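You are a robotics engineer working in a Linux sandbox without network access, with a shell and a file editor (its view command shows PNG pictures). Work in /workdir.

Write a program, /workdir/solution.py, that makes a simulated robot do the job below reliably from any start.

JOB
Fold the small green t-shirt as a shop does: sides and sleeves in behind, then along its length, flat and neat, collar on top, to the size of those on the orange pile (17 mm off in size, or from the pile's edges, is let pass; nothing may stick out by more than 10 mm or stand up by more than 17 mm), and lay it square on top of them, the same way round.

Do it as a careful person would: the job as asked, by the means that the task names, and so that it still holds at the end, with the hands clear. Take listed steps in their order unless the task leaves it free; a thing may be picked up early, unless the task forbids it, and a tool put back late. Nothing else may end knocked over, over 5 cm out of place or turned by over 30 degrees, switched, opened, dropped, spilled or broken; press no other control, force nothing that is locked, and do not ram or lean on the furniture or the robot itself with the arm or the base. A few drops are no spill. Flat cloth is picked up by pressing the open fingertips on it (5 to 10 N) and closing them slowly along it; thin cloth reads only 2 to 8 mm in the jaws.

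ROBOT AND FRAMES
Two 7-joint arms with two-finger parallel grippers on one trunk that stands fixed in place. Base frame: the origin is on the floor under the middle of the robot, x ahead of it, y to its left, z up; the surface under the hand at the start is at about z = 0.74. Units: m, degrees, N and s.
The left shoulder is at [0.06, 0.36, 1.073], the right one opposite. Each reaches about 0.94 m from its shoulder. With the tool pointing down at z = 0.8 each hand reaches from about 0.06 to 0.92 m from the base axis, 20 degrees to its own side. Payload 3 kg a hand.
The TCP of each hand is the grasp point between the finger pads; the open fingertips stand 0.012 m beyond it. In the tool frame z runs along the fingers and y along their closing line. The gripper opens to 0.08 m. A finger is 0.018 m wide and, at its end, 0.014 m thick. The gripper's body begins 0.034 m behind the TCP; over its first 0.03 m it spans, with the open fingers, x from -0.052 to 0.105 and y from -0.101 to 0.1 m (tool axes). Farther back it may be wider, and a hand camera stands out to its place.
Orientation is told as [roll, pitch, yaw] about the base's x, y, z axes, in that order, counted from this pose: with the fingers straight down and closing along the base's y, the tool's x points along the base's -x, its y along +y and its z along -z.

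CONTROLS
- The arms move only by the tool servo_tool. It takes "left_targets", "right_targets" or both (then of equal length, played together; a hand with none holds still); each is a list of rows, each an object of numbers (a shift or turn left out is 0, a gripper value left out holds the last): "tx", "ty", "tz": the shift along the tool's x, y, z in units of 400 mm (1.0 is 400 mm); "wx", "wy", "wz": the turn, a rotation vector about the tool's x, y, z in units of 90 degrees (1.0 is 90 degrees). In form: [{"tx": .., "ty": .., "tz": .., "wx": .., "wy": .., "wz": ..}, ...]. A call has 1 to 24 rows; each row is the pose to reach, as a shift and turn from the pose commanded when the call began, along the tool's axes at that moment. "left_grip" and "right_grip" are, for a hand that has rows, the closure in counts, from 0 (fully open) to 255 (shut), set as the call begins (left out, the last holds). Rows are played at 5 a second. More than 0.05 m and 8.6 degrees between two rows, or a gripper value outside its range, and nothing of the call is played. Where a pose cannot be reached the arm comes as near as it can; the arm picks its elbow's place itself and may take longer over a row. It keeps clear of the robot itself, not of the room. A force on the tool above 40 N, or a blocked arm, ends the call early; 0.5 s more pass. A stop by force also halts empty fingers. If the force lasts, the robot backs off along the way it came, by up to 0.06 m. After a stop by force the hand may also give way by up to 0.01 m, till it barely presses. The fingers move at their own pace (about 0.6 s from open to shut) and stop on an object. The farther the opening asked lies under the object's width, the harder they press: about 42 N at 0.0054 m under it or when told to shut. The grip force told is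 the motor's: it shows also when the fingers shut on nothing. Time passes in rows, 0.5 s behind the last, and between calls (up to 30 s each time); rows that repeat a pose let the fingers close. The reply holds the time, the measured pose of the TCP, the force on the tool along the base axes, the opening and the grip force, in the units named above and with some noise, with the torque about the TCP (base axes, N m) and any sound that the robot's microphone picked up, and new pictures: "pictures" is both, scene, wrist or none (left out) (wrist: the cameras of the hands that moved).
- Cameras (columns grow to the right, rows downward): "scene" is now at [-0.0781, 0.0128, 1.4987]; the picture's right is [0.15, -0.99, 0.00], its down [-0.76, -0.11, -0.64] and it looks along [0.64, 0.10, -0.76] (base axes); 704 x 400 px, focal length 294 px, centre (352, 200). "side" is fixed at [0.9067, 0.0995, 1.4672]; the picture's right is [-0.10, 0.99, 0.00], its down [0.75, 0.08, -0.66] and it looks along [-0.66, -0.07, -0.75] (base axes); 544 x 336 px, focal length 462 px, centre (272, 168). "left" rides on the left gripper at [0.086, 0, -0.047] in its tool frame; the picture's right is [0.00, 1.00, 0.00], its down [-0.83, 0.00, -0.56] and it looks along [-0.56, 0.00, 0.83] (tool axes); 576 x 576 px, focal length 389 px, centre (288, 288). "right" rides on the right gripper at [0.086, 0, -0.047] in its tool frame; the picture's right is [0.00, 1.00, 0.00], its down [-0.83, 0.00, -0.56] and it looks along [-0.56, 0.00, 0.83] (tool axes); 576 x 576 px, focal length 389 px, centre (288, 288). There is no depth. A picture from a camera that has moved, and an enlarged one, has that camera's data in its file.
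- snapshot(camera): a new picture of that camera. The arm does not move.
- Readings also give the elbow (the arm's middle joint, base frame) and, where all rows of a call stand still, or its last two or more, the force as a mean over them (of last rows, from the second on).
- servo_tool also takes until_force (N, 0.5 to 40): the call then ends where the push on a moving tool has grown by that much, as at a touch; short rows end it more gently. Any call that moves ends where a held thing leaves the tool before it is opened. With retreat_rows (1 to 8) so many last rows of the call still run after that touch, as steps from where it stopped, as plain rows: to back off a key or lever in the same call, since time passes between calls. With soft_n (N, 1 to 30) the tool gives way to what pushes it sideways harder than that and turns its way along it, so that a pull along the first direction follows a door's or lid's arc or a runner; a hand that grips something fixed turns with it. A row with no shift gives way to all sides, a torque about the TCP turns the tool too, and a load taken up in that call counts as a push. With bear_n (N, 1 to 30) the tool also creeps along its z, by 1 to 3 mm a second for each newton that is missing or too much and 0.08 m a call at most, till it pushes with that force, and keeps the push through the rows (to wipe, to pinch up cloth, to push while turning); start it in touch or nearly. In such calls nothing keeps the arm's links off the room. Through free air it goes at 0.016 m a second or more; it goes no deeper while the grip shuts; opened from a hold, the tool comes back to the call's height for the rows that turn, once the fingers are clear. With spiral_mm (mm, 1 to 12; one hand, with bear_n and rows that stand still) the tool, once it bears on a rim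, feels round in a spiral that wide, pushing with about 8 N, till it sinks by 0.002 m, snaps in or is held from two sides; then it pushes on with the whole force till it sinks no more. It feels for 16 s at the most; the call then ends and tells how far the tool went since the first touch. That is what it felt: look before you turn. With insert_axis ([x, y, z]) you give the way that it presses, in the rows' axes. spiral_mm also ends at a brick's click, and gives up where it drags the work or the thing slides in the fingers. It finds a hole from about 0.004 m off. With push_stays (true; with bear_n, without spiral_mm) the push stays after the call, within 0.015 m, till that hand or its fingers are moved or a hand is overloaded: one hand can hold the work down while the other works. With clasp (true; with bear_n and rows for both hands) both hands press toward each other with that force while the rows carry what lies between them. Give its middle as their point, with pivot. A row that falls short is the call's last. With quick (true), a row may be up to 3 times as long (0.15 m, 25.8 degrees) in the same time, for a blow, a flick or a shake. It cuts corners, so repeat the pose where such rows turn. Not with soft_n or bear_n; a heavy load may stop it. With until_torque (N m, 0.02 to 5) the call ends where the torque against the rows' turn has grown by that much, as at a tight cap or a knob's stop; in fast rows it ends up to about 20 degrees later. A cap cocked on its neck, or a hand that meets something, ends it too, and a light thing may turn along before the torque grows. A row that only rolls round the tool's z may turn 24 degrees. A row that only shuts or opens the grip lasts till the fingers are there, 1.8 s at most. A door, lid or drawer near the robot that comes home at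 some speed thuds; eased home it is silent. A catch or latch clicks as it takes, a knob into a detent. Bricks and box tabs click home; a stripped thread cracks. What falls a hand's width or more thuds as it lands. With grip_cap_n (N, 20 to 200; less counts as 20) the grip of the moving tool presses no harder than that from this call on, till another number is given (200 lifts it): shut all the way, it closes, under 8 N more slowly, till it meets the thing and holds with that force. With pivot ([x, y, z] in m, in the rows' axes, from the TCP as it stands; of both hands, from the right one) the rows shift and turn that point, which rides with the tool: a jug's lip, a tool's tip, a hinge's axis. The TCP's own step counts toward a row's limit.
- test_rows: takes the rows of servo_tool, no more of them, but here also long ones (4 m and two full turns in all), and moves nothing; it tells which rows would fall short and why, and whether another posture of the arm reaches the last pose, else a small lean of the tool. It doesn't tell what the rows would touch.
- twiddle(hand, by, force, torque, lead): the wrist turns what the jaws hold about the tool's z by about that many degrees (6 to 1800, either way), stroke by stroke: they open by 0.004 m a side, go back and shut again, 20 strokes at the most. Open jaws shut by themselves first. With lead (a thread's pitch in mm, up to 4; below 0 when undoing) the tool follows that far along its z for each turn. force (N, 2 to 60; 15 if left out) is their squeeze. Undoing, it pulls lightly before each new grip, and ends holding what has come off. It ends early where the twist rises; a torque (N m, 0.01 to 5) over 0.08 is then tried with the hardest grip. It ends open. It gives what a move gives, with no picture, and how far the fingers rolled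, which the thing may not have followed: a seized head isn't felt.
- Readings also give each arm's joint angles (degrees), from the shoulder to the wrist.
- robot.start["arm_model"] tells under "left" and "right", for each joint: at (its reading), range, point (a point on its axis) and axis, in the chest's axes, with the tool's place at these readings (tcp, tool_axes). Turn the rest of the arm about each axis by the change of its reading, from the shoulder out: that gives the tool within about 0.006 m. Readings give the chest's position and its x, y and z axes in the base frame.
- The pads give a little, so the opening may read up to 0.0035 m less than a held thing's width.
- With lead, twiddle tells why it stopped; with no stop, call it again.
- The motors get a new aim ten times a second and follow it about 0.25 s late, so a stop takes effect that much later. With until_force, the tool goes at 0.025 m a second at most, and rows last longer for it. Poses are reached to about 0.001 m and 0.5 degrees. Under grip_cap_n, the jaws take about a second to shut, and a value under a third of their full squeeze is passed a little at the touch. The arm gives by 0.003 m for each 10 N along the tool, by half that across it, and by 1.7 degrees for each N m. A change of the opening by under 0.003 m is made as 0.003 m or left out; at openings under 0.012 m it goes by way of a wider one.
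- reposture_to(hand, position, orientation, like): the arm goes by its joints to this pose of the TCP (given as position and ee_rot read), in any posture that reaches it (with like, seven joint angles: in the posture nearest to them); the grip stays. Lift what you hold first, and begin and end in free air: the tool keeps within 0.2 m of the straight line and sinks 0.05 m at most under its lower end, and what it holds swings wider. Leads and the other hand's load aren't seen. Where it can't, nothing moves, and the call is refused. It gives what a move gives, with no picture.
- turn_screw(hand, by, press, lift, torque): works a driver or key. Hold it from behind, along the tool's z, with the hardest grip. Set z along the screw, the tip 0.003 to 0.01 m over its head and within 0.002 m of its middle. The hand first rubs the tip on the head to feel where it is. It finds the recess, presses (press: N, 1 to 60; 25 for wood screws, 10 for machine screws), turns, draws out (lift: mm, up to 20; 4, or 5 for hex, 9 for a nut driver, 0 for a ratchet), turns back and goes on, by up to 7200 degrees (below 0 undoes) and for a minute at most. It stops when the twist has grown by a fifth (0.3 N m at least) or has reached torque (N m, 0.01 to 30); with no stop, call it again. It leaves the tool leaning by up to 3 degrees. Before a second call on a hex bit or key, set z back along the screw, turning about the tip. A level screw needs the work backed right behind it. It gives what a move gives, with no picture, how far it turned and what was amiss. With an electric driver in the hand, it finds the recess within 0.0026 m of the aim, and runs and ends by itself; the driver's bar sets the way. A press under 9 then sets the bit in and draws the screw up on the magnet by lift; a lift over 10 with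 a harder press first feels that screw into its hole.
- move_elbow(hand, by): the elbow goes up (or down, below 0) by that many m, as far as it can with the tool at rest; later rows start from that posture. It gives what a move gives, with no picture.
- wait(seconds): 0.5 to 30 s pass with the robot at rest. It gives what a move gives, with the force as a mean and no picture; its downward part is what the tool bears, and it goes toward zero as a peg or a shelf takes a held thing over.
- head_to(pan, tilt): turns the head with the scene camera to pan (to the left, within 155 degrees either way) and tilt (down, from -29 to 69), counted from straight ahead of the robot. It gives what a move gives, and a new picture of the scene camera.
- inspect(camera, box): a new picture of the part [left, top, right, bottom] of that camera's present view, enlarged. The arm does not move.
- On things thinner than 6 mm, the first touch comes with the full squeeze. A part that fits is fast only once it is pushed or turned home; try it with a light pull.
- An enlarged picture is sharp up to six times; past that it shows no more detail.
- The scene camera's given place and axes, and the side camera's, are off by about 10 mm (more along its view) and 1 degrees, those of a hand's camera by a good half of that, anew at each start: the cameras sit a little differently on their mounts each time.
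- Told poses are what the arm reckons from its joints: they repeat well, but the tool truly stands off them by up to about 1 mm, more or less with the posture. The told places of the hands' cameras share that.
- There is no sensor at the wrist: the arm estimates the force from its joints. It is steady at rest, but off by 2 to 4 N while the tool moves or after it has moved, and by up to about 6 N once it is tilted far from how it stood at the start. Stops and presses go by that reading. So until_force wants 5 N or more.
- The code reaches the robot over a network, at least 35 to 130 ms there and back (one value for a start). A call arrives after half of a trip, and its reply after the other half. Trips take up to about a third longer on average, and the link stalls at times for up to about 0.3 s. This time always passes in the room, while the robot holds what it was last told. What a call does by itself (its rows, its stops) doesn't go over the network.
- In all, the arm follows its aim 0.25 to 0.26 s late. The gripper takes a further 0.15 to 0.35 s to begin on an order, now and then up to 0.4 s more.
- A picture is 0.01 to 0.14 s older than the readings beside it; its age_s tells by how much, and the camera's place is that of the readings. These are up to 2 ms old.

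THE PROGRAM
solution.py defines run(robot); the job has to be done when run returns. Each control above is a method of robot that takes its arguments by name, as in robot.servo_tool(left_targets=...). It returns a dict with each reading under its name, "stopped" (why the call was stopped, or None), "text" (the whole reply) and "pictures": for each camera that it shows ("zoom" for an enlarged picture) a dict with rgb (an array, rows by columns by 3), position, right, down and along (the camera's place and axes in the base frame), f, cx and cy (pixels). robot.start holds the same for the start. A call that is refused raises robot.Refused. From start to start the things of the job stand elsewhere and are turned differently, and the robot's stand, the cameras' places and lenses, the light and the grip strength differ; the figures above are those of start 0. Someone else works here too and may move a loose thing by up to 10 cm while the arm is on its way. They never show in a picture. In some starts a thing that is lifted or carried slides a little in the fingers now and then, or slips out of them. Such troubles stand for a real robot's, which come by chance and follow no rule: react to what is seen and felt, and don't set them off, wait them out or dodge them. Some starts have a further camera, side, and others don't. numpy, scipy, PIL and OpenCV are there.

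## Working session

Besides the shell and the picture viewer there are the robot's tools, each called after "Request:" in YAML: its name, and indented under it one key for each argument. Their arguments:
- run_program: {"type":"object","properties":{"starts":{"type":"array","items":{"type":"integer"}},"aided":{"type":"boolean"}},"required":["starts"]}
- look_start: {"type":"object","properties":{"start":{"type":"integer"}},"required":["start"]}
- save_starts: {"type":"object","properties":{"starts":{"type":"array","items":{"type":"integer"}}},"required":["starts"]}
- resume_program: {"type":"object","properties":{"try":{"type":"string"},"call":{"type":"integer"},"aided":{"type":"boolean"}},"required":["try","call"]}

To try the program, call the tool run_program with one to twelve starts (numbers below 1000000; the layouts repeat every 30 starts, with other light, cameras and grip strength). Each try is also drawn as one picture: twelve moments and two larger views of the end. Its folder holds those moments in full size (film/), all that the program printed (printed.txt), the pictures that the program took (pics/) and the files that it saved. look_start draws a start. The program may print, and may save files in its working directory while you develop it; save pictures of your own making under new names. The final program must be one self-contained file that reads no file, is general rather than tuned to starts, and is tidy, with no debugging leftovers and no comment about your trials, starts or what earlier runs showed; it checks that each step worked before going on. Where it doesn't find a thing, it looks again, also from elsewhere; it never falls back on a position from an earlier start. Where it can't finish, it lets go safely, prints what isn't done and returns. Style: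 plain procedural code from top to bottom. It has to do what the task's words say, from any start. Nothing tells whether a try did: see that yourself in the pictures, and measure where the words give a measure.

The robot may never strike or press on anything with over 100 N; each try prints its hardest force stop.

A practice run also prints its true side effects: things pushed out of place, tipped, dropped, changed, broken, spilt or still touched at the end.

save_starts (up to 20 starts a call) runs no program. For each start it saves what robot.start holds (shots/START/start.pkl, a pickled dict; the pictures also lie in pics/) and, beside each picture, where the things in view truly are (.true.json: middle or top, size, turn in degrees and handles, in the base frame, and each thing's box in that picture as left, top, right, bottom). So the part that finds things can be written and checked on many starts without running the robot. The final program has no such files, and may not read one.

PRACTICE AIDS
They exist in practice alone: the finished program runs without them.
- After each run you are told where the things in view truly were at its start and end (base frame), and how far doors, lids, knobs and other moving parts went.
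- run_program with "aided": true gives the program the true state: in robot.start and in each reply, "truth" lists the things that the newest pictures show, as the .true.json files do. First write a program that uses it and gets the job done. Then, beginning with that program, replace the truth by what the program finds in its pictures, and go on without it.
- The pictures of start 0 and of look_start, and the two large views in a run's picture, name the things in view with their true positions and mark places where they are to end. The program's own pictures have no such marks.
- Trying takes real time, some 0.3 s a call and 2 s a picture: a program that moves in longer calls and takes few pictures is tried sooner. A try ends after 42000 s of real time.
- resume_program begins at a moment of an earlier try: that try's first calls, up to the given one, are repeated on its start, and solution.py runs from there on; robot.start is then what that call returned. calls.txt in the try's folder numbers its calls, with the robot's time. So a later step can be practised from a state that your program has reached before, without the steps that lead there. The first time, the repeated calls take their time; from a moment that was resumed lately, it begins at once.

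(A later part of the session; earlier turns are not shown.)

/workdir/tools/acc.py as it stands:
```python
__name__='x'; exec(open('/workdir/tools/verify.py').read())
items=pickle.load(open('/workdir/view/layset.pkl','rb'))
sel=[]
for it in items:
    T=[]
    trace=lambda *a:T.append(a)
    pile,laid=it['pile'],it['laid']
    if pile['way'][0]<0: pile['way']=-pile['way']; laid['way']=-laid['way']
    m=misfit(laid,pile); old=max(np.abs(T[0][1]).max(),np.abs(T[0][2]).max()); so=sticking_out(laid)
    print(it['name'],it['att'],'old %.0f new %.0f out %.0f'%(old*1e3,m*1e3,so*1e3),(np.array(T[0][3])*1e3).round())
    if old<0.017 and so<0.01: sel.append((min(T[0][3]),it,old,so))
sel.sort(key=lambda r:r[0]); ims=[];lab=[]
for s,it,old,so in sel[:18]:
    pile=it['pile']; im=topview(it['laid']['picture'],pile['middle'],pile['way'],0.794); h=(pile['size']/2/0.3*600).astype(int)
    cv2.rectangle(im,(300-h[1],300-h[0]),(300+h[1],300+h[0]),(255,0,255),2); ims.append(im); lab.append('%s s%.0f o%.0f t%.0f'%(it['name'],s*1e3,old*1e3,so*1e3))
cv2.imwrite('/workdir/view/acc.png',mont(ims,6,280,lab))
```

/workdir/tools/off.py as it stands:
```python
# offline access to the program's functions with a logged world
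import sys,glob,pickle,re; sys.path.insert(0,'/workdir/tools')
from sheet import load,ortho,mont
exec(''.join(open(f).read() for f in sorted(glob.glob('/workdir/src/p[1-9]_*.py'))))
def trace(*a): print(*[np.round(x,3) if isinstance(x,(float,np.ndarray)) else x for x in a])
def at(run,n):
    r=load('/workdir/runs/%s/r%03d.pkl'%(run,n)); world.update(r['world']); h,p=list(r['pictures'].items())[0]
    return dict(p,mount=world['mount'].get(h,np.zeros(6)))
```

View /workdir/view/st.png

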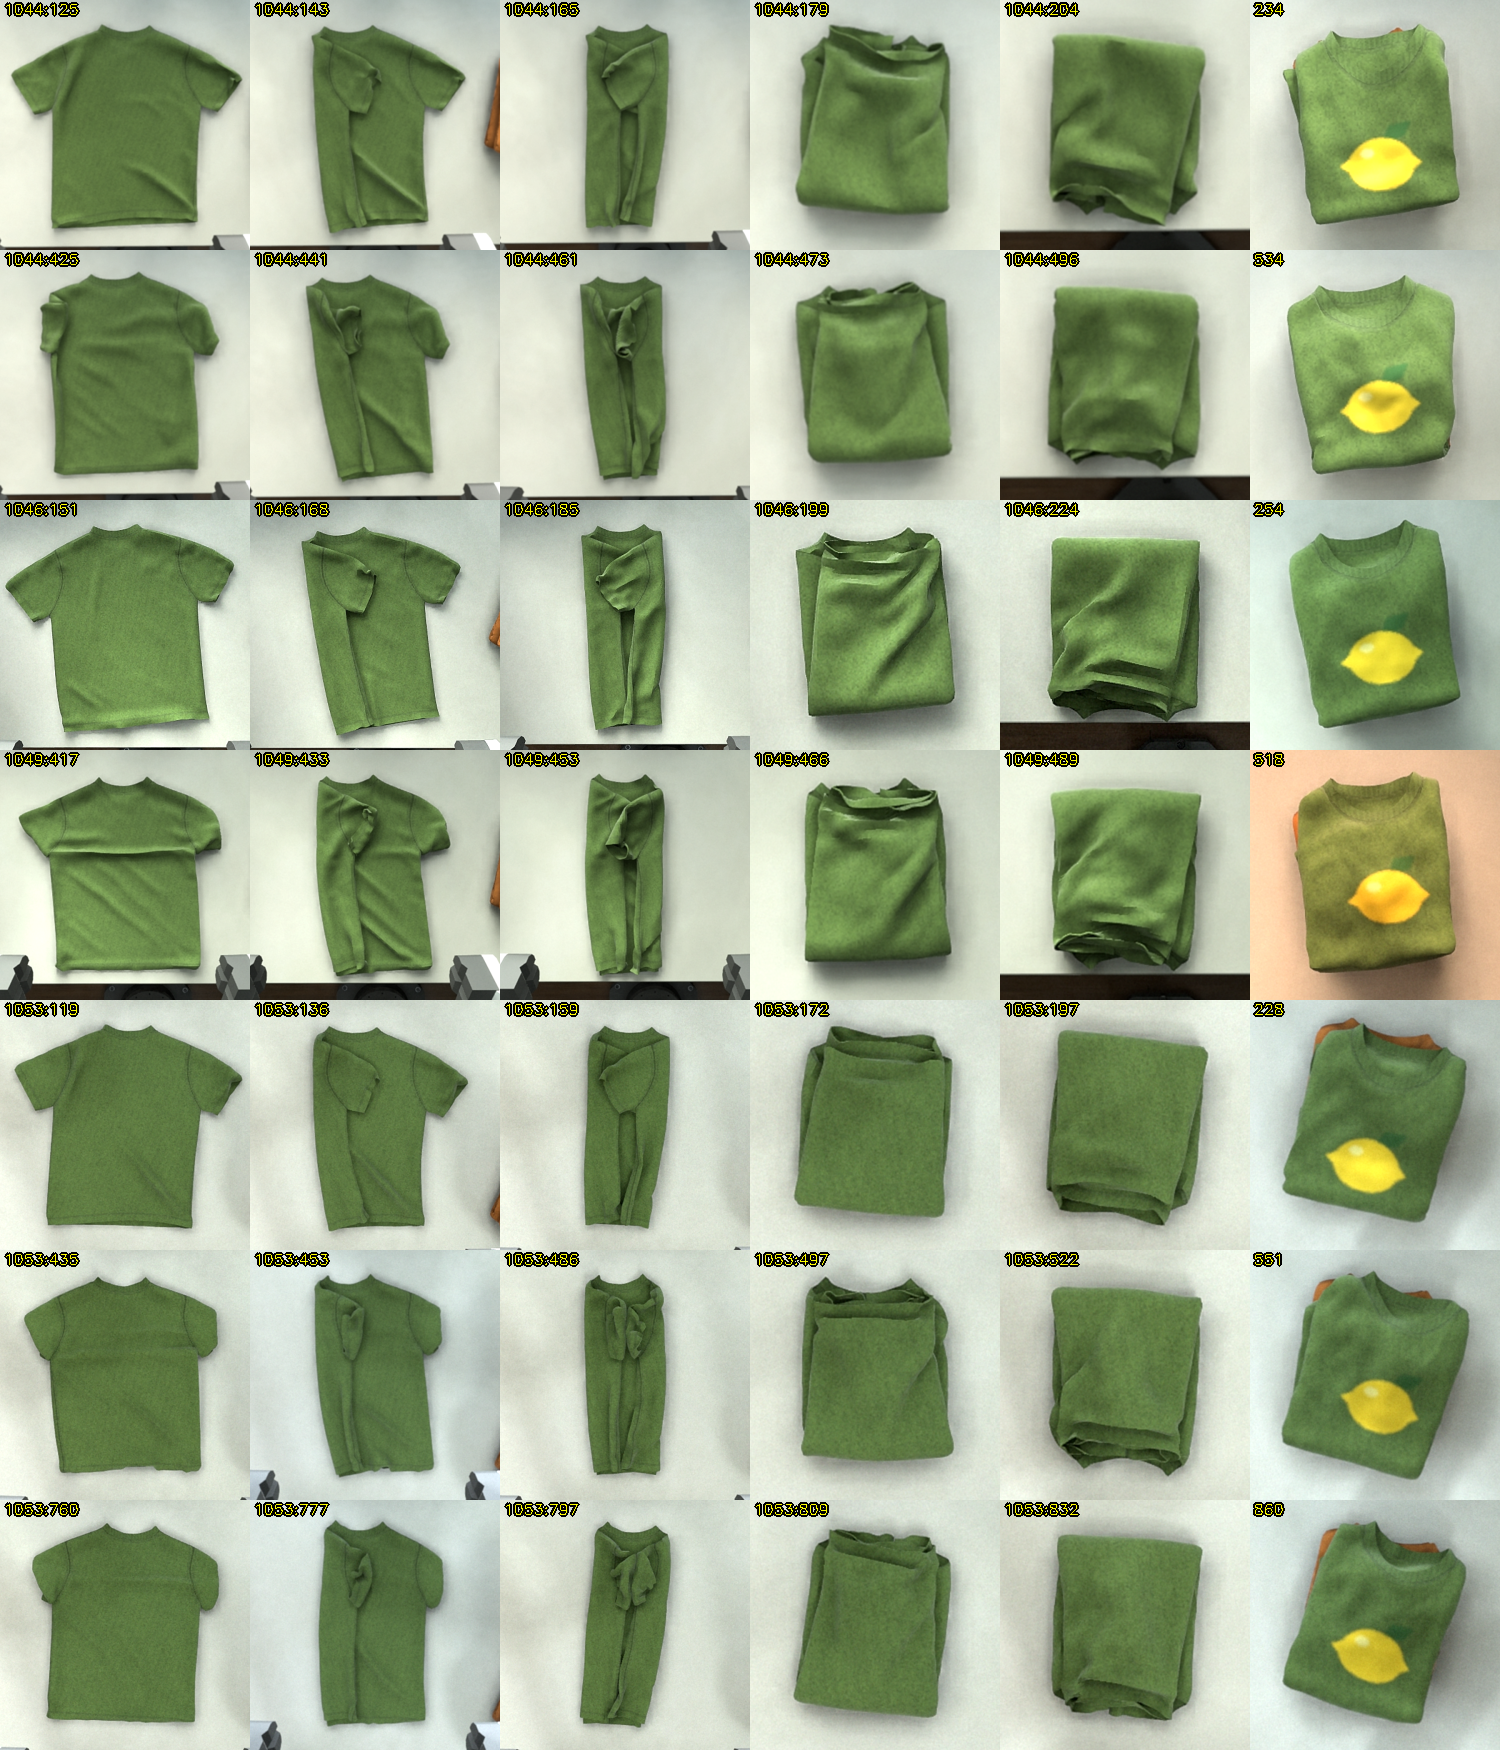

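Request:
run_program:
  starts: [1056,1057,1058,1059,1060,1061,1062,1063,1064,1065,1066,1067]

```text
start 1056: the program ran to its end; ended at 383 s after 203 calls; force stops 0; side effects: none; picture: runs/038_start1056/film.png
truly, at the start (base frame, m): small green t-shirt middle [0.697, -0.148, 0.766], its own corners (two of the hem, then the upper outer ends) [[0.713, -0.158, 0.741], [0.691, -0.095, 0.741], [0.676, -0.055, 0.745], [0.748, -0.233, 0.741]], the middle of its top edge [0.718, -0.035, 0.741], 24% lying open; folded orange t-shirt middle [0.702, -0.458, 0.771], turned -100.0 degrees; folded orange t-shirt middle [0.712, -0.461, 0.75], turned -103.0 degrees
truly, at the end (base frame, m): small green t-shirt middle [0.694, -0.459, 0.796], its own corners (two of the hem, then the upper outer ends) [[0.786, -0.455, 0.786], [0.761, -0.508, 0.789], [0.737, -0.426, 0.807], [0.714, -0.507, 0.799]], the middle of its top edge [0.802, -0.496, 0.783], 26% lying open; folded orange t-shirt middle [0.708, -0.466, 0.771], turned -105.0 degrees; folded orange t-shirt middle [0.719, -0.466, 0.75], turned -107.0 degrees
Within the limit: the shirt is off the pile's size or edges by 4 mm.
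Within the limit: the shirt sticks out by 6 mm.
Within the limit: the shirt stands up by 8 mm.

start 1057: the program ran to its end; ended at 751 s after 392 calls; force stops 0; side effects: none; picture: runs/038_start1057/film.png
truly, at the start (base frame, m): small green t-shirt middle [0.638, -0.091, 0.766], its own corners (two of the hem, then the upper outer ends) [[0.655, -0.1, 0.741], [0.626, -0.039, 0.741], [0.608, -0.001, 0.745], [0.697, -0.171, 0.741]], the middle of its top edge [0.648, 0.023, 0.741], 24% lying open; folded orange t-shirt middle [0.599, -0.429, 0.771], turned -77.0 degrees; folded orange t-shirt middle [0.609, -0.417, 0.75], turned -80.0 degrees
truly, at the end (base frame, m): small green t-shirt middle [0.585, -0.436, 0.795], its own corners (two of the hem, then the upper outer ends) [[0.646, -0.398, 0.791], [0.645, -0.45, 0.79], [0.624, -0.379, 0.802], [0.63, -0.477, 0.799]], the middle of its top edge [0.705, -0.413, 0.783], 27% lying open; folded orange t-shirt middle [0.598, -0.434, 0.771], turned -79.0 degrees; folded orange t-shirt middle [0.609, -0.421, 0.75], turned -81.0 degrees
This attempt is given up: the shirt is off the pile's width with its sides folded in by 21 mm.
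Spreading the shirt: the cloth caught on a finger.
Spreading the shirt: the cloth caught on a finger.
Within the limit: the shirt is off the pile's size or edges by 8 mm.
Within the limit: the shirt sticks out by 5 mm.
Within the limit: the shirt stands up by 10 mm.

start 1058: the program ran to its end; ended at 386 s after 210 calls; force stops 0; side effects: none; picture: runs/038_start1058/film.png
truly, at the start (base frame, m): small green t-shirt middle [0.706, -0.066, 0.766], its own corners (two of the hem, then the upper outer ends) [[0.724, -0.072, 0.741], [0.687, -0.016, 0.741], [0.664, 0.019, 0.745], [0.776, -0.137, 0.741]], the middle of its top edge [0.7, 0.048, 0.741], 24% lying open; folded orange t-shirt middle [0.707, -0.413, 0.771], turned -107.0 degrees; folded orange t-shirt middle [0.717, -0.411, 0.75], turned -109.0 degrees
truly, at the end (base frame, m): small green t-shirt middle [0.685, -0.414, 0.796], its own corners (two of the hem, then the upper outer ends) [[0.753, -0.425, 0.786], [0.749, -0.468, 0.785], [0.734, -0.38, 0.8], [0.715, -0.48, 0.802]], the middle of its top edge [0.788, -0.462, 0.783], 26% lying open; folded orange t-shirt middle [0.701, -0.423, 0.771], turned -110.0 degrees; folded orange t-shirt middle [0.712, -0.42, 0.75], turned -112.0 degrees
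Within the limit: the shirt is off the pile's size or edges by 6 mm.
Within the limit: the shirt sticks out by 6 mm.
Within the limit: the shirt stands up by 6 mm.

start 1059: the program ran to its end; ended at 2017 s after 969 calls; force stops 0; side effects: none; picture: runs/038_start1059/film.png
truly, at the start (base frame, m): small green t-shirt middle [0.701, -0.05, 0.766], its own corners (two of the hem, then the upper outer ends) [[0.72, -0.05, 0.741], [0.669, -0.007, 0.741], [0.637, 0.02, 0.745], [0.787, -0.098, 0.741]], the middle of its top edge [0.663, 0.059, 0.741], 24% lying open; folded orange t-shirt middle [0.653, -0.337, 0.771], turned -105.0 degrees; folded orange t-shirt middle [0.662, -0.337, 0.75], turned -108.0 degrees
truly, at the end (base frame, m): small green t-shirt middle [0.647, -0.346, 0.796], its own corners (two of the hem, then the upper outer ends) [[0.739, -0.354, 0.783], [0.698, -0.386, 0.789], [0.693, -0.322, 0.802], [0.693, -0.354, 0.796]], the middle of its top edge [0.751, -0.392, 0.783], 26% lying open; folded orange t-shirt middle [0.66, -0.35, 0.771], turned -114.0 degrees; folded orange t-shirt middle [0.671, -0.346, 0.75], turned -116.0 degrees
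This attempt is given up: the shirt is off the pile's width with its sides folded in by 15 mm.
This attempt is given up: the shirt sticks out by 11 mm.
This attempt is given up: the cloth caught on a finger.
This attempt is given up: the shirt is off the pile's size or edges by 16 mm.
Within the limit: the shirt is off the pile's size or edges by 10 mm.
Within the limit: the shirt sticks out by 6 mm.
Within the limit: the shirt stands up by 8 mm.

start 1060: the program ran to its end; ended at 1606 s after 774 calls; force stops 2, the hardest at 44 N; side effects: none; picture: runs/038_start1060/film.png
truly, at the start (base frame, m): small green t-shirt middle [0.714, -0.056, 0.766], its own corners (two of the hem, then the upper outer ends) [[0.733, -0.06, 0.741], [0.692, -0.007, 0.741], [0.665, 0.026, 0.745], [0.789, -0.12, 0.741]], the middle of its top edge [0.699, 0.058, 0.741], 24% lying open; folded orange t-shirt middle [0.615, -0.415, 0.771], turned -101.0 degrees; folded orange t-shirt middle [0.625, -0.416, 0.75], turned -104.0 degrees
truly, at the end (base frame, m): small green t-shirt middle [0.616, -0.406, 0.795], its own corners (two of the hem, then the upper outer ends) [[0.707, -0.425, 0.784], [0.687, -0.48, 0.79], [0.674, -0.393, 0.803], [0.656, -0.372, 0.796]], the middle of its top edge [0.721, -0.433, 0.783], 26% lying open; folded orange t-shirt middle [0.627, -0.415, 0.771], turned -110.0 degrees; folded orange t-shirt middle [0.639, -0.412, 0.75], turned -112.0 degrees
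This attempt is given up: the shirt sticks out by 14 mm.
Spreading the shirt: the shirt still hangs in a bundle.
This attempt is given up: the shirt sticks out by 18 mm.
Trying again: a move was stopped: stopped in row 1 (left hand): the force on the tool passed its limit at 44 N (the readings are from after the stop); the commanded pose is now the measured one.
Trying again: a move was stopped: stopped in row 1 (left hand): the force on the tool passed its limit at 40 N (the readings are from after the stop); the commanded pose is now the measured one.
Within the limit: the shirt is off the pile's size or edges by 6 mm.
Within the limit: the shirt sticks out by 6 mm.
Within the limit: the shirt stands up by 9 mm.

start 1061: the program ran to its end; ended at 2032 s after 1024 calls; force stops 0; side effects: none; picture: runs/038_start1061/film.png
truly, at the start (base frame, m): small green t-shirt middle [0.633, 0.043, 0.766], its own corners (two of the hem, then the upper outer ends) [[0.65, 0.036, 0.741], [0.618, 0.094, 0.741], [0.597, 0.131, 0.745], [0.697, -0.032, 0.741]], the middle of its top edge [0.636, 0.158, 0.741], 24% lying open; folded orange t-shirt middle [0.622, -0.247, 0.771], turned -94.0 degrees; folded orange t-shirt middle [0.632, -0.248, 0.75], turned -96.0 degrees
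truly, at the end (base frame, m): small green t-shirt middle [0.611, -0.246, 0.794], its own corners (two of the hem, then the upper outer ends) [[0.696, -0.213, 0.784], [0.688, -0.295, 0.784], [0.678, -0.203, 0.798], [0.653, -0.228, 0.79]], the middle of its top edge [0.728, -0.249, 0.783], 27% lying open; folded orange t-shirt middle [0.622, -0.247, 0.771], turned -94.0 degrees
Spreading the shirt: a sleeve lies out of reach.
This attempt is given up: the shirt is off the pile's size or edges by 15 mm.
Spreading the shirt: the cloth lies out of reach.
This attempt is given up: the shirt is off the pile's size or edges by 17 mm.
Spreading the shirt: a sleeve lies out of reach.
This attempt is given up: the shirt sticks out by 28 mm.
Within the limit: the shirt is off the pile's size or edges by 8 mm.
Within the limit: the shirt sticks out by 6 mm.
Within the limit: the shirt stands up by 7 mm.

start 1062: the program ran to its end; ended at 341 s after 192 calls; force stops 0; side effects: none; picture: runs/038_start1062/film.png
truly, at the start (base frame, m): small green t-shirt middle [0.511, 0.075, 0.766], its own corners (two of the hem, then the upper outer ends) [[0.525, 0.063, 0.741], [0.514, 0.129, 0.741], [0.507, 0.17, 0.745], [0.545, -0.017, 0.741]], the middle of its top edge [0.552, 0.183, 0.741], 24% lying open; folded orange t-shirt middle [0.583, -0.32, 0.771], turned -70.0 degrees; folded orange t-shirt middle [0.591, -0.311, 0.75], turned -73.0 degrees
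truly, at the end (base frame, m): small green t-shirt middle [0.57, -0.327, 0.795], its own corners (two of the hem, then the upper outer ends) [[0.638, -0.276, 0.787], [0.661, -0.329, 0.786], [0.599, -0.258, 0.8], [0.596, -0.363, 0.791]], the middle of its top edge [0.676, -0.293, 0.783], 27% lying open; folded orange t-shirt middle [0.583, -0.32, 0.771], turned -70.0 degrees; folded orange t-shirt middle [0.591, -0.311, 0.75], turned -73.0 degrees
Within the limit: the shirt is off the pile's size or edges by 6 mm.
Within the limit: the shirt sticks out by 5 mm.
Within the limit: the shirt stands up by 6 mm.

start 1063: the program ran to its end; ended at 1348 s after 673 calls; force stops 0; side effects: none; picture: runs/038_start1063/film.png
truly, at the start (base frame, m): small green t-shirt middle [0.626, -0.091, 0.766], its own corners (two of the hem, then the upper outer ends) [[0.64, -0.104, 0.741], [0.631, -0.038, 0.741], [0.625, 0.004, 0.745], [0.658, -0.185, 0.741]], the middle of its top edge [0.671, 0.015, 0.741], 24% lying open; folded orange t-shirt middle [0.614, -0.349, 0.771], turned -71.0 degrees; folded orange t-shirt middle [0.622, -0.339, 0.75], turned -73.0 degrees
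truly, at the end (base frame, m): small green t-shirt middle [0.596, -0.346, 0.797], its own corners (two of the hem, then the upper outer ends) [[0.649, -0.303, 0.786], [0.683, -0.341, 0.783], [0.639, -0.32, 0.81], [0.628, -0.304, 0.8]], the middle of its top edge [0.704, -0.32, 0.783], 25% lying open; folded orange t-shirt middle [0.615, -0.346, 0.771], turned -70.0 degrees; folded orange t-shirt middle [0.624, -0.334, 0.75], turned -72.0 degrees
This attempt is given up: the shirt sticks out by 11 mm.
Spreading the shirt: the shirt still hangs in a bundle.
This attempt is given up: the shirt is off the pile's size or edges by 16 mm.
Within the limit: the shirt is off the pile's size or edges by 15 mm.
Within the limit: the shirt sticks out by 6 mm.
Within the limit: the shirt stands up by 12 mm.

start 1064: the program ran to its end; ended at 406 s after 219 calls; force stops 0; side effects: none; picture: runs/038_start1064/film.png
truly, at the start (base frame, m): small green t-shirt middle [0.703, 0.078, 0.766], its own corners (two of the hem, then the upper outer ends) [[0.717, 0.064, 0.741], [0.709, 0.131, 0.741], [0.703, 0.173, 0.745], [0.734, -0.016, 0.741]], the middle of its top edge [0.749, 0.183, 0.741], 24% lying open; folded orange t-shirt middle [0.8, -0.365, 0.771], turned -104.0 degrees; folded orange t-shirt middle [0.81, -0.365, 0.75], turned -107.0 degrees
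truly, at the end (base frame, m): small green t-shirt middle [0.788, -0.353, 0.796], its own corners (two of the hem, then the upper outer ends) [[0.867, -0.371, 0.785], [0.88, -0.432, 0.786], [0.831, -0.327, 0.804], [0.778, -0.411, 0.796]], the middle of its top edge [0.902, -0.367, 0.783], 26% lying open
Within the limit: the shirt is off the pile's size or edges by 6 mm.
Within the limit: the shirt sticks out by 6 mm.
Within the limit: the shirt stands up by 7 mm.

start 1065: the program ran to its end; ended at 1456 s after 718 calls; force stops 0; side effects: none; picture: runs/038_start1065/film.png
truly, at the start (base frame, m): small green t-shirt middle [0.657, 0.093, 0.766], its own corners (two of the hem, then the upper outer ends) [[0.676, 0.095, 0.741], [0.622, 0.133, 0.741], [0.587, 0.157, 0.745], [0.748, 0.053, 0.741]], the middle of its top edge [0.61, 0.198, 0.741], 24% lying open; folded orange t-shirt middle [0.549, -0.254, 0.771], turned -81.0 degrees; folded orange t-shirt middle [0.56, -0.242, 0.75], turned -84.0 degrees
truly, at the end (base frame, m): small green t-shirt middle [0.535, -0.255, 0.797], its own corners (two of the hem, then the upper outer ends) [[0.592, -0.224, 0.791], [0.613, -0.265, 0.786], [0.588, -0.231, 0.799], [0.552, -0.24, 0.796]], the middle of its top edge [0.649, -0.248, 0.783], 25% lying open; folded orange t-shirt middle [0.549, -0.254, 0.771], turned -81.0 degrees; folded orange t-shirt middle [0.56, -0.242, 0.75], turned -84.0 degrees
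This attempt is given up: the shirt sticks out by 12 mm.
This attempt is given up: the shirt sticks out by 16 mm.
Within the limit: the shirt is off the pile's size or edges by 14 mm.
Within the limit: the shirt sticks out by 5 mm.
Within the limit: the shirt stands up by 10 mm.

start 1066: the program ran to its end; ended at 386 s after 205 calls; force stops 0; side effects: none; picture: runs/038_start1066/film.png
truly, at the start (base frame, m): small green t-shirt middle [0.501, -0.029, 0.766], its own corners (two of the hem, then the upper outer ends) [[0.52, -0.033, 0.741], [0.478, 0.019, 0.741], [0.451, 0.052, 0.745], [0.577, -0.092, 0.741]], the middle of its top edge [0.484, 0.085, 0.741], 24% lying open; folded orange t-shirt middle [0.49, -0.471, 0.771], turned -108.0 degrees; folded orange t-shirt middle [0.499, -0.47, 0.75], turned -111.0 degrees
truly, at the end (base frame, m): small green t-shirt middle [0.476, -0.462, 0.794], its own corners (two of the hem, then the upper outer ends) [[0.573, -0.475, 0.786], [0.556, -0.527, 0.785], [0.526, -0.418, 0.805], [0.482, -0.506, 0.798]], the middle of its top edge [0.586, -0.493, 0.783], 26% lying open; folded orange t-shirt middle [0.49, -0.475, 0.771], turned -110.0 degrees; folded orange t-shirt middle [0.5, -0.473, 0.75], turned -112.0 degrees
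Within the limit: the shirt is off the pile's size or edges by 13 mm.
Within the limit: the shirt sticks out by 6 mm.
Within the limit: the shirt stands up by 9 mm.

start 1067: the program ran to its end; ended at 500 s after 264 calls; force stops 0; side effects: none; picture: runs/038_start1067/film.png
truly, at the start (base frame, m): small green t-shirt middle [0.608, 0.034, 0.766], its own corners (two of the hem, then the upper outer ends) [[0.627, 0.035, 0.741], [0.574, 0.075, 0.741], [0.54, 0.1, 0.745], [0.697, -0.009, 0.741]], the middle of its top edge [0.564, 0.14, 0.741], 24% lying open; folded orange t-shirt middle [0.614, -0.423, 0.771], turned -69.0 degrees; folded orange t-shirt middle [0.623, -0.415, 0.75], turned -71.0 degrees
truly, at the end (base frame, m): small green t-shirt middle [0.585, -0.431, 0.797], its own corners (two of the hem, then the upper outer ends) [[0.647, -0.393, 0.785], [0.656, -0.416, 0.793], [0.591, -0.38, 0.803], [0.618, -0.476, 0.796]], the middle of its top edge [0.703, -0.404, 0.783], 27% lying open; folded orange t-shirt middle [0.607, -0.425, 0.771], turned -69.0 degrees; folded orange t-shirt middle [0.616, -0.417, 0.75], turned -71.0 degrees
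Within the limit: the shirt is off the pile's size or edges by 12 mm.
Within the limit: the shirt sticks out by 4 mm.
Within the limit: the shirt stands up by 6 mm.
```

```bash
cd /workdir && cat >> tools/ends.txt <<'E'
038_start1056 0.708 -0.466 -105
038_start1057 0.598 -0.434 -79
038_start1058 0.701 -0.423 -110
038_start1059 0.660 -0.350 -114
038_start1060 0.627 -0.415 -110
038_start1061 0.622 -0.247 -94
038_start1062 0.583 -0.320 -70
038_start1063 0.615 -0.346 -70
038_start1064 0.800 -0.365 -104
038_start1065 0.549 -0.254 -81
038_start1066 0.490 -0.475 -110
038_start1067 0.607 -0.425 -69
E
python tools/verify.py view/v.png 038 4 450
```

```text
038_start1056 size [224. 185.] fold/collar [ 2. -7.] right/left [-7.  3.] turn 2 pile seen [222. 187.]
038_start1057 size [232. 183.] fold/collar [3. 0.] right/left [-3. -3.] turn 1 pile seen [226. 189.]
038_start1058 size [224. 183.] fold/collar [  4. -10.] right/left [-5. -1.] turn -2 pile seen [225. 187.]
038_start1059 size [223. 176.] fold/collar [-1. -5.] right/left [ -1. -11.] turn -1 pile seen [224. 186.]
038_start1060 size [221. 186.] fold/collar [  2. -10.] right/left [-6.  3.] turn 0 pile seen [225. 189.]
038_start1061 size [235. 184.] fold/collar [3. 3.] right/left [ 2. -7.] turn 1 pile seen [225. 189.]
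038_start1062 size [223. 183.] fold/collar [-0. -6.] right/left [-1. -5.] turn -2 pile seen [226. 185.]
038_start1063 size [223. 172.] fold/collar [  6. -12.] right/left [-13.  -4.] turn 1 pile seen [225. 186.]
038_start1064 size [234. 183.] fold/collar [4. 1.] right/left [-14.   7.] turn 2 pile seen [225. 186.]
038_start1065 size [226. 172.] fold/collar [ 3. -6.] right/left [ -6. -11.] turn -1 pile seen [226. 187.]
038_start1066 size [229. 185.] fold/collar [ 4. -4.] right/left [-12.   8.] turn 4 pile seen [227. 191.]
038_start1067 size [226. 182.] fold/collar [ 4. -7.] right/left [-5. -2.] turn -3 pile seen [225. 188.]
```

View /workdir/view/v.png

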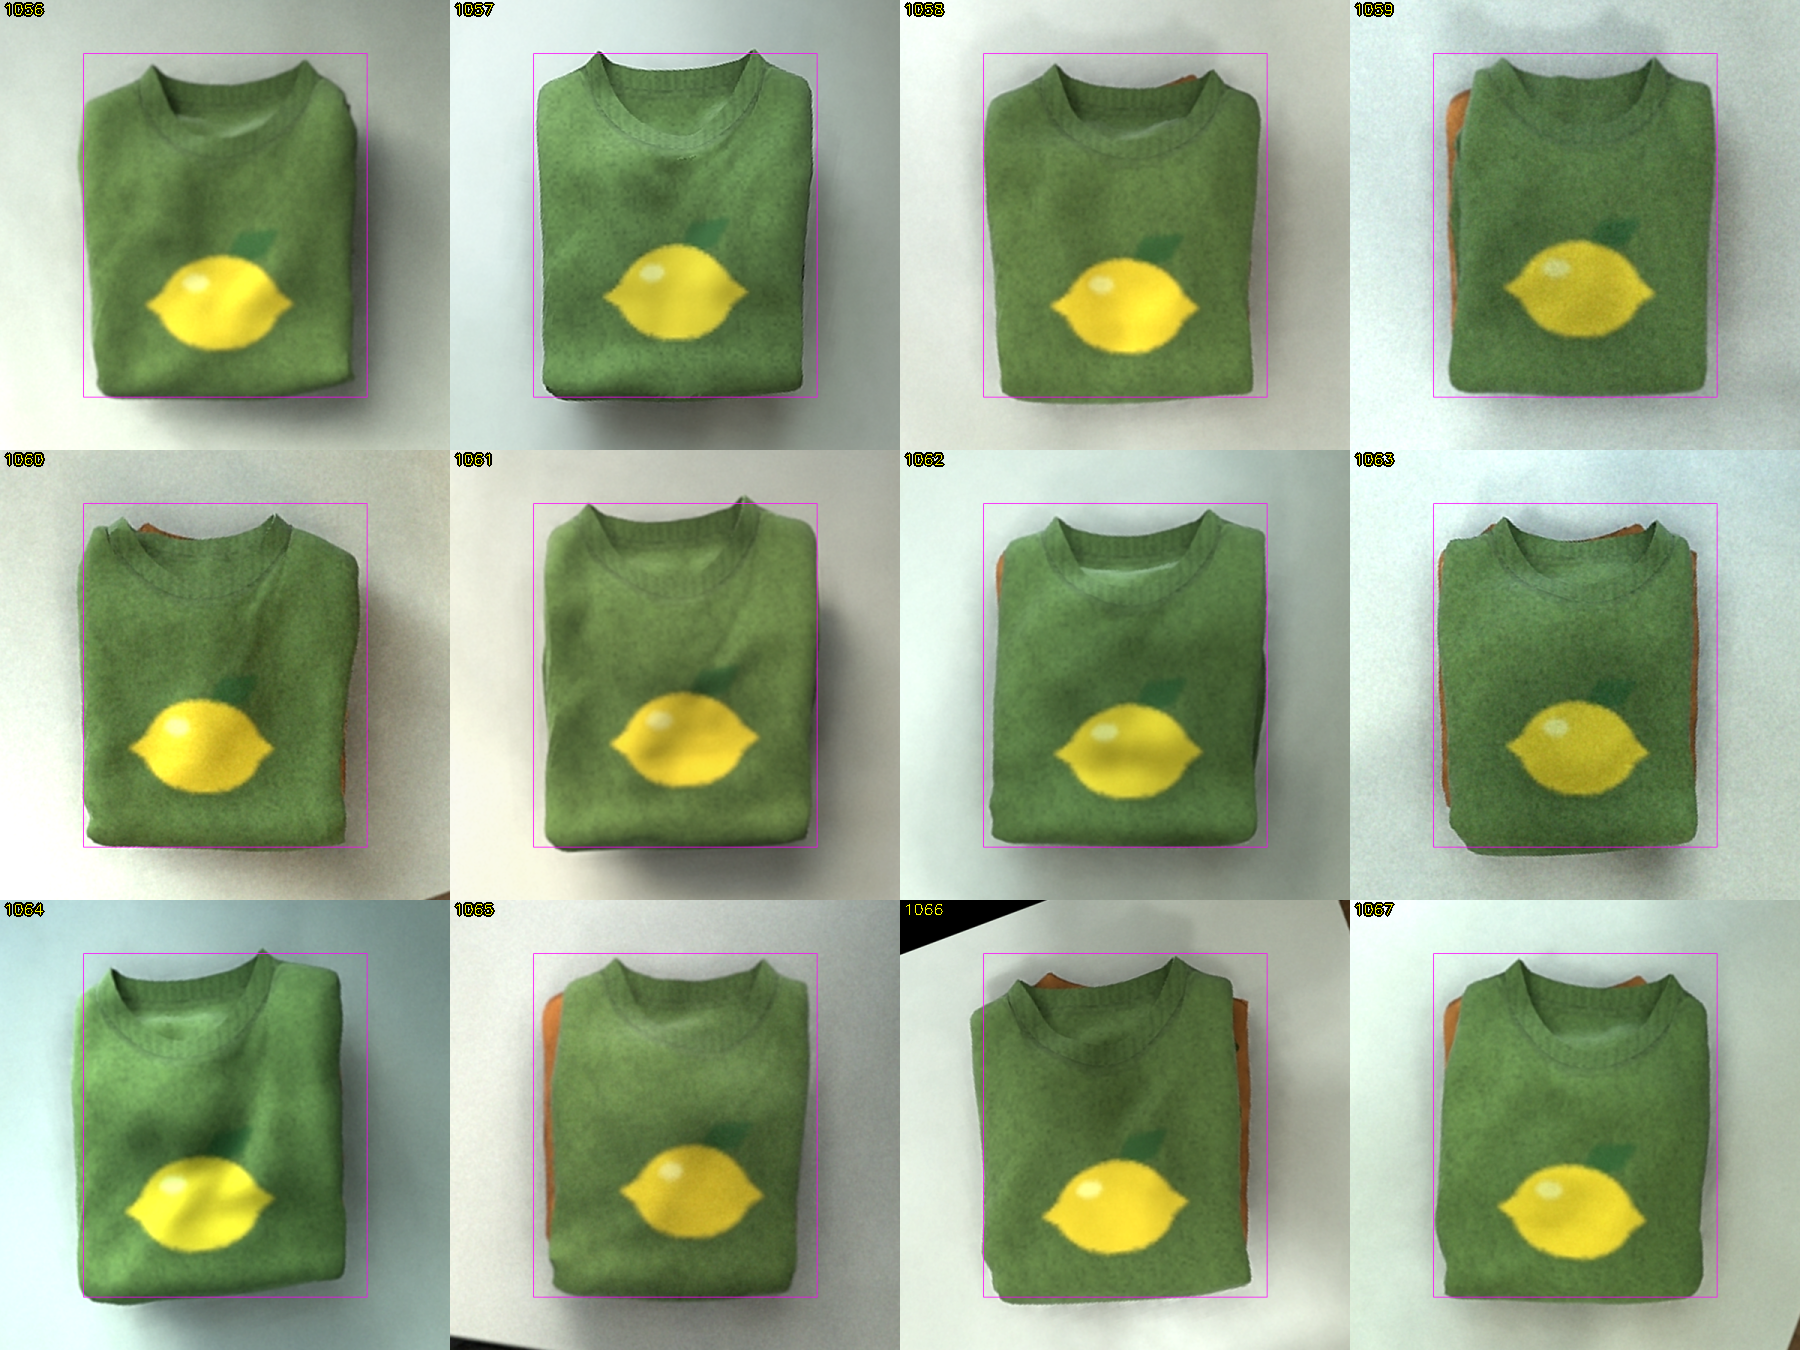

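```bash
cd /workdir && (python tools/stages.py view/st.png '038_start1059,038_start1060,038_start1065' 220 & python tools/stages.py view/st2.png '038_start1061,038_start1063' 220;  python tools/stages.py view/st3.png '038_start105[678],038_start106[2467]' 220; wait); python tools/layset.py; python tools/acc.py | tail -23; python tools/skew.py 038
```

```text
121
1056:222 1 old 4 new 5 out 6 [ 5.  0. -1. -5.]
1057:421 1 old 6 new 6 out 5 [ 2.  1. -1. -6.]
1058:231 1 old 5 new 6 out 6 [ 2.  2. -6. -2.]
1059:373 1 old 10 new 10 out 11 [ 4.  0. -4.  4.]
1059:776 2 old 16 new 16 out 11 [-2. 21. -2.  3.]
1059:1021 3 old 8 new 10 out 6 [-10.   4.  -3.  -3.]
1060:221 1 old 10 new 10 out 14 [-1. 11.  7. -4.]
1060:538 2 old 11 new 11 out 18 [ 2. -6. -4. -7.]
1060:822 3 old 5 new 6 out 6 [ 3.  3. -0. -6.]
1061:268 1 old 15 new 15 out 10 [19.  0.  2. -1.]
1061:607 2 old 17 new 17 out 5 [-9. -2. -7. -5.]
1061:844 3 old 12 new 14 out 28 [-14.  17.  -3.   2.]
1061:1085 4 old 8 new 8 out 6 [-4.  6. -2.  0.]
1062:219 1 old 4 new 6 out 5 [-6.  5.  2. -1.]
1063:224 1 old 8 new 8 out 11 [-7.  9.  8. -2.]
1063:469 2 old 16 new 16 out 6 [-9. -2. -5. -4.]
1063:726 3 old 15 new 15 out 6 [-4. -7. -8. -5.]
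1064:237 1 old 5 new 6 out 6 [ 1.  1.  8. -6.]
1065:268 1 old 13 new 13 out 12 [-9. 17. -3.  2.]
1065:518 2 old 12 new 12 out 16 [ 4.  9. -8.  2.]
1065:771 3 old 14 new 15 out 5 [-15.   2.  -7.  -5.]
1066:220 1 old 12 new 16 out 6 [  8. -16.   2.  -8.]
1067:284 1 old 6 new 12 out 4 [-12.   1.   1.  -3.]
1056:222   A1 L6  pile 0.67 -0.26  30 | foldang  0.6 mid   2   2 w 171 179 | down skew  -1 w 170 | out  6 | ends 114 110 W 184 dh  -3 
1057:421   A1 L7  pile 0.57 -0.35  18 | foldang  1.1 mid   2   1 w 172 182 | down skew   1 w 173 | out  5 | ends 114 118 W 182 dh  -3 
1058:231   A1 L8  pile 0.70 -0.22  23 | foldang  1.5 mid  -2  -0 w 168 181 | down skew   2 w 175 | out  6 | ends 115 108 W 182 dh  -4 
1059:373   A1 L9  pile 0.66 -0.21  10 | foldang  3.1 mid  -4   2 w 175 176 | down skew   7 w 176 | out 11 | ends 121 112 W 189 dh   0 
1059:776   A2 L9  pile 0.66 -0.21  11 | foldang -6.3 mid  -3 -16 w 176 186 | down skew  -4 w 178 | out 11 | ends 125 115 W 197 dh  -5 
1059:1021  A3 L9  pile 0.68 -0.19  11 | foldang -1.5 mid  -1 -11 w 168 163 | down skew  -6 w 161 | out  6 | ends 112 111 W 177 dh  -4 
1060:221   A1 L10 pile 0.61 -0.29  13 | foldang -4.8 mid   5  -4 w 181 185 | down skew  -7 w 167 | out 14 | ends 117 109 W 199 dh  -6 
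1060:538   A2 L10 pile 0.62 -0.27  14 | foldang  0.8 mid   1   5 w 167 173 | down skew   6 w 165 | out 18 | ends 115 101 W 192 dh  -3 
1060:822   A3 L10 pile 0.63 -0.26  13 | foldang -1.4 mid   4  -0 w 170 184 | down skew  -5 w 183 | out  6 | ends 114 108 W 186 dh  -4 
1061:268   A1 L11 pile 0.62 -0.25  -4 | foldang  1.9 mid   2  11 w 179 191 | down skew  12 w 183 | out 10 | ends 113 118 W 203 dh   5 
1061:607   A2 L11 pile 0.62 -0.25  -3 | foldang -1.6 mid  -1  -4 w 167 168 | down skew  -2 w 163 | out  5 | ends 113 109 W 171 dh  -1 
1061:844   A3 L11 pile 0.62 -0.25  -4 | foldang -1.1 mid  -4 -17 w 175 179 | down skew  -1 w 168 | out 28 | ends 109 120 W 193 dh  -2 
1061:1085  A4 L11 pile 0.62 -0.25  -3 | foldang  0.6 mid  -1  -5 w 176 180 | down skew   4 w 166 | out  6 | ends 113 119 W 185 dh   2 
1062:219   A1 L12 pile 0.58 -0.32  20 | foldang -1.3 mid   2  -6 w 175 173 | down skew   4 w 174 | out  5 | ends 111 111 W 184 dh  -2 
1063:224   A1 L13 pile 0.61 -0.34  20 | foldang -1.9 mid   3 -12 w 178 172 | down skew  -7 w 171 | out 11 | ends 117 113 W 194 dh  -4 
1063:469   A2 L13 pile 0.61 -0.34  20 | foldang  1.5 mid  -0  -5 w 168 160 | down skew   2 w 163 | out  6 | ends 113 112 W 171 dh  -3 
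1063:726   A3 L13 pile 0.61 -0.34  20 | foldang  2.9 mid  -2   1 w 162 164 | down skew   8 w 158 | out  6 | ends 118 105 W 171 dh   3 
1064:237   A1 L14 pile 0.78 -0.15  27 | foldang  2.4 mid   7  -1 w 178 178 | down skew  -3 w 154 | out  6 | ends 110 118 W 186 dh   3 
1065:268   A1 L15 pile 0.55 -0.25   9 | foldang -1.4 mid  -3 -17 w 175 179 | down skew -10 w 173 | out 12 | ends 109 123 W 194 dh   2 
1065:518   A2 L15 pile 0.55 -0.25   9 | foldang  3.7 mid  -6 -10 w 168 172 | down skew   2 w 162 | out 16 | ends 118 101 W 194 dh  15 
1065:771   A3 L15 pile 0.55 -0.25   9 | foldang  0.0 mid  -1  -9 w 163 162 | down skew   1 w 162 | out  5 | ends 116 110 W 173 dh  -2 
1066:220   A1 L16 pile 0.50 -0.36   4 | foldang  2.5 mid   7  13 w 173 172 | down skew   6 w 176 | out  6 | ends 115 113 W 182 dh  -2 
1067:284   A1 L17 pile 0.58 -0.36  26 | foldang -1.4 mid   1  -7 w 174 163 | down skew   1 w 169 | out  4 | ends 116 111 W 182 dh  -5 
first 11 [  0.    1.4  -1.7 174.4 177.4   0.7 173.4   8.1 114.8 113.2 188.6  -2.1] 
     sd [2.3 3.  8.5 3.5 7.  6.3 4.1 3.2 3.2 4.3 7.4 3.3]
later 11 [ -0.2  -1.3  -6.4 169.  171.9   0.5 166.3  10.4 115.  110.2 182.9  -0.5] 
     sd [ 2.6  2.6  6.6  4.5  8.9  4.4  7.2  7.2  3.8  6.1 10.   5.4]
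```

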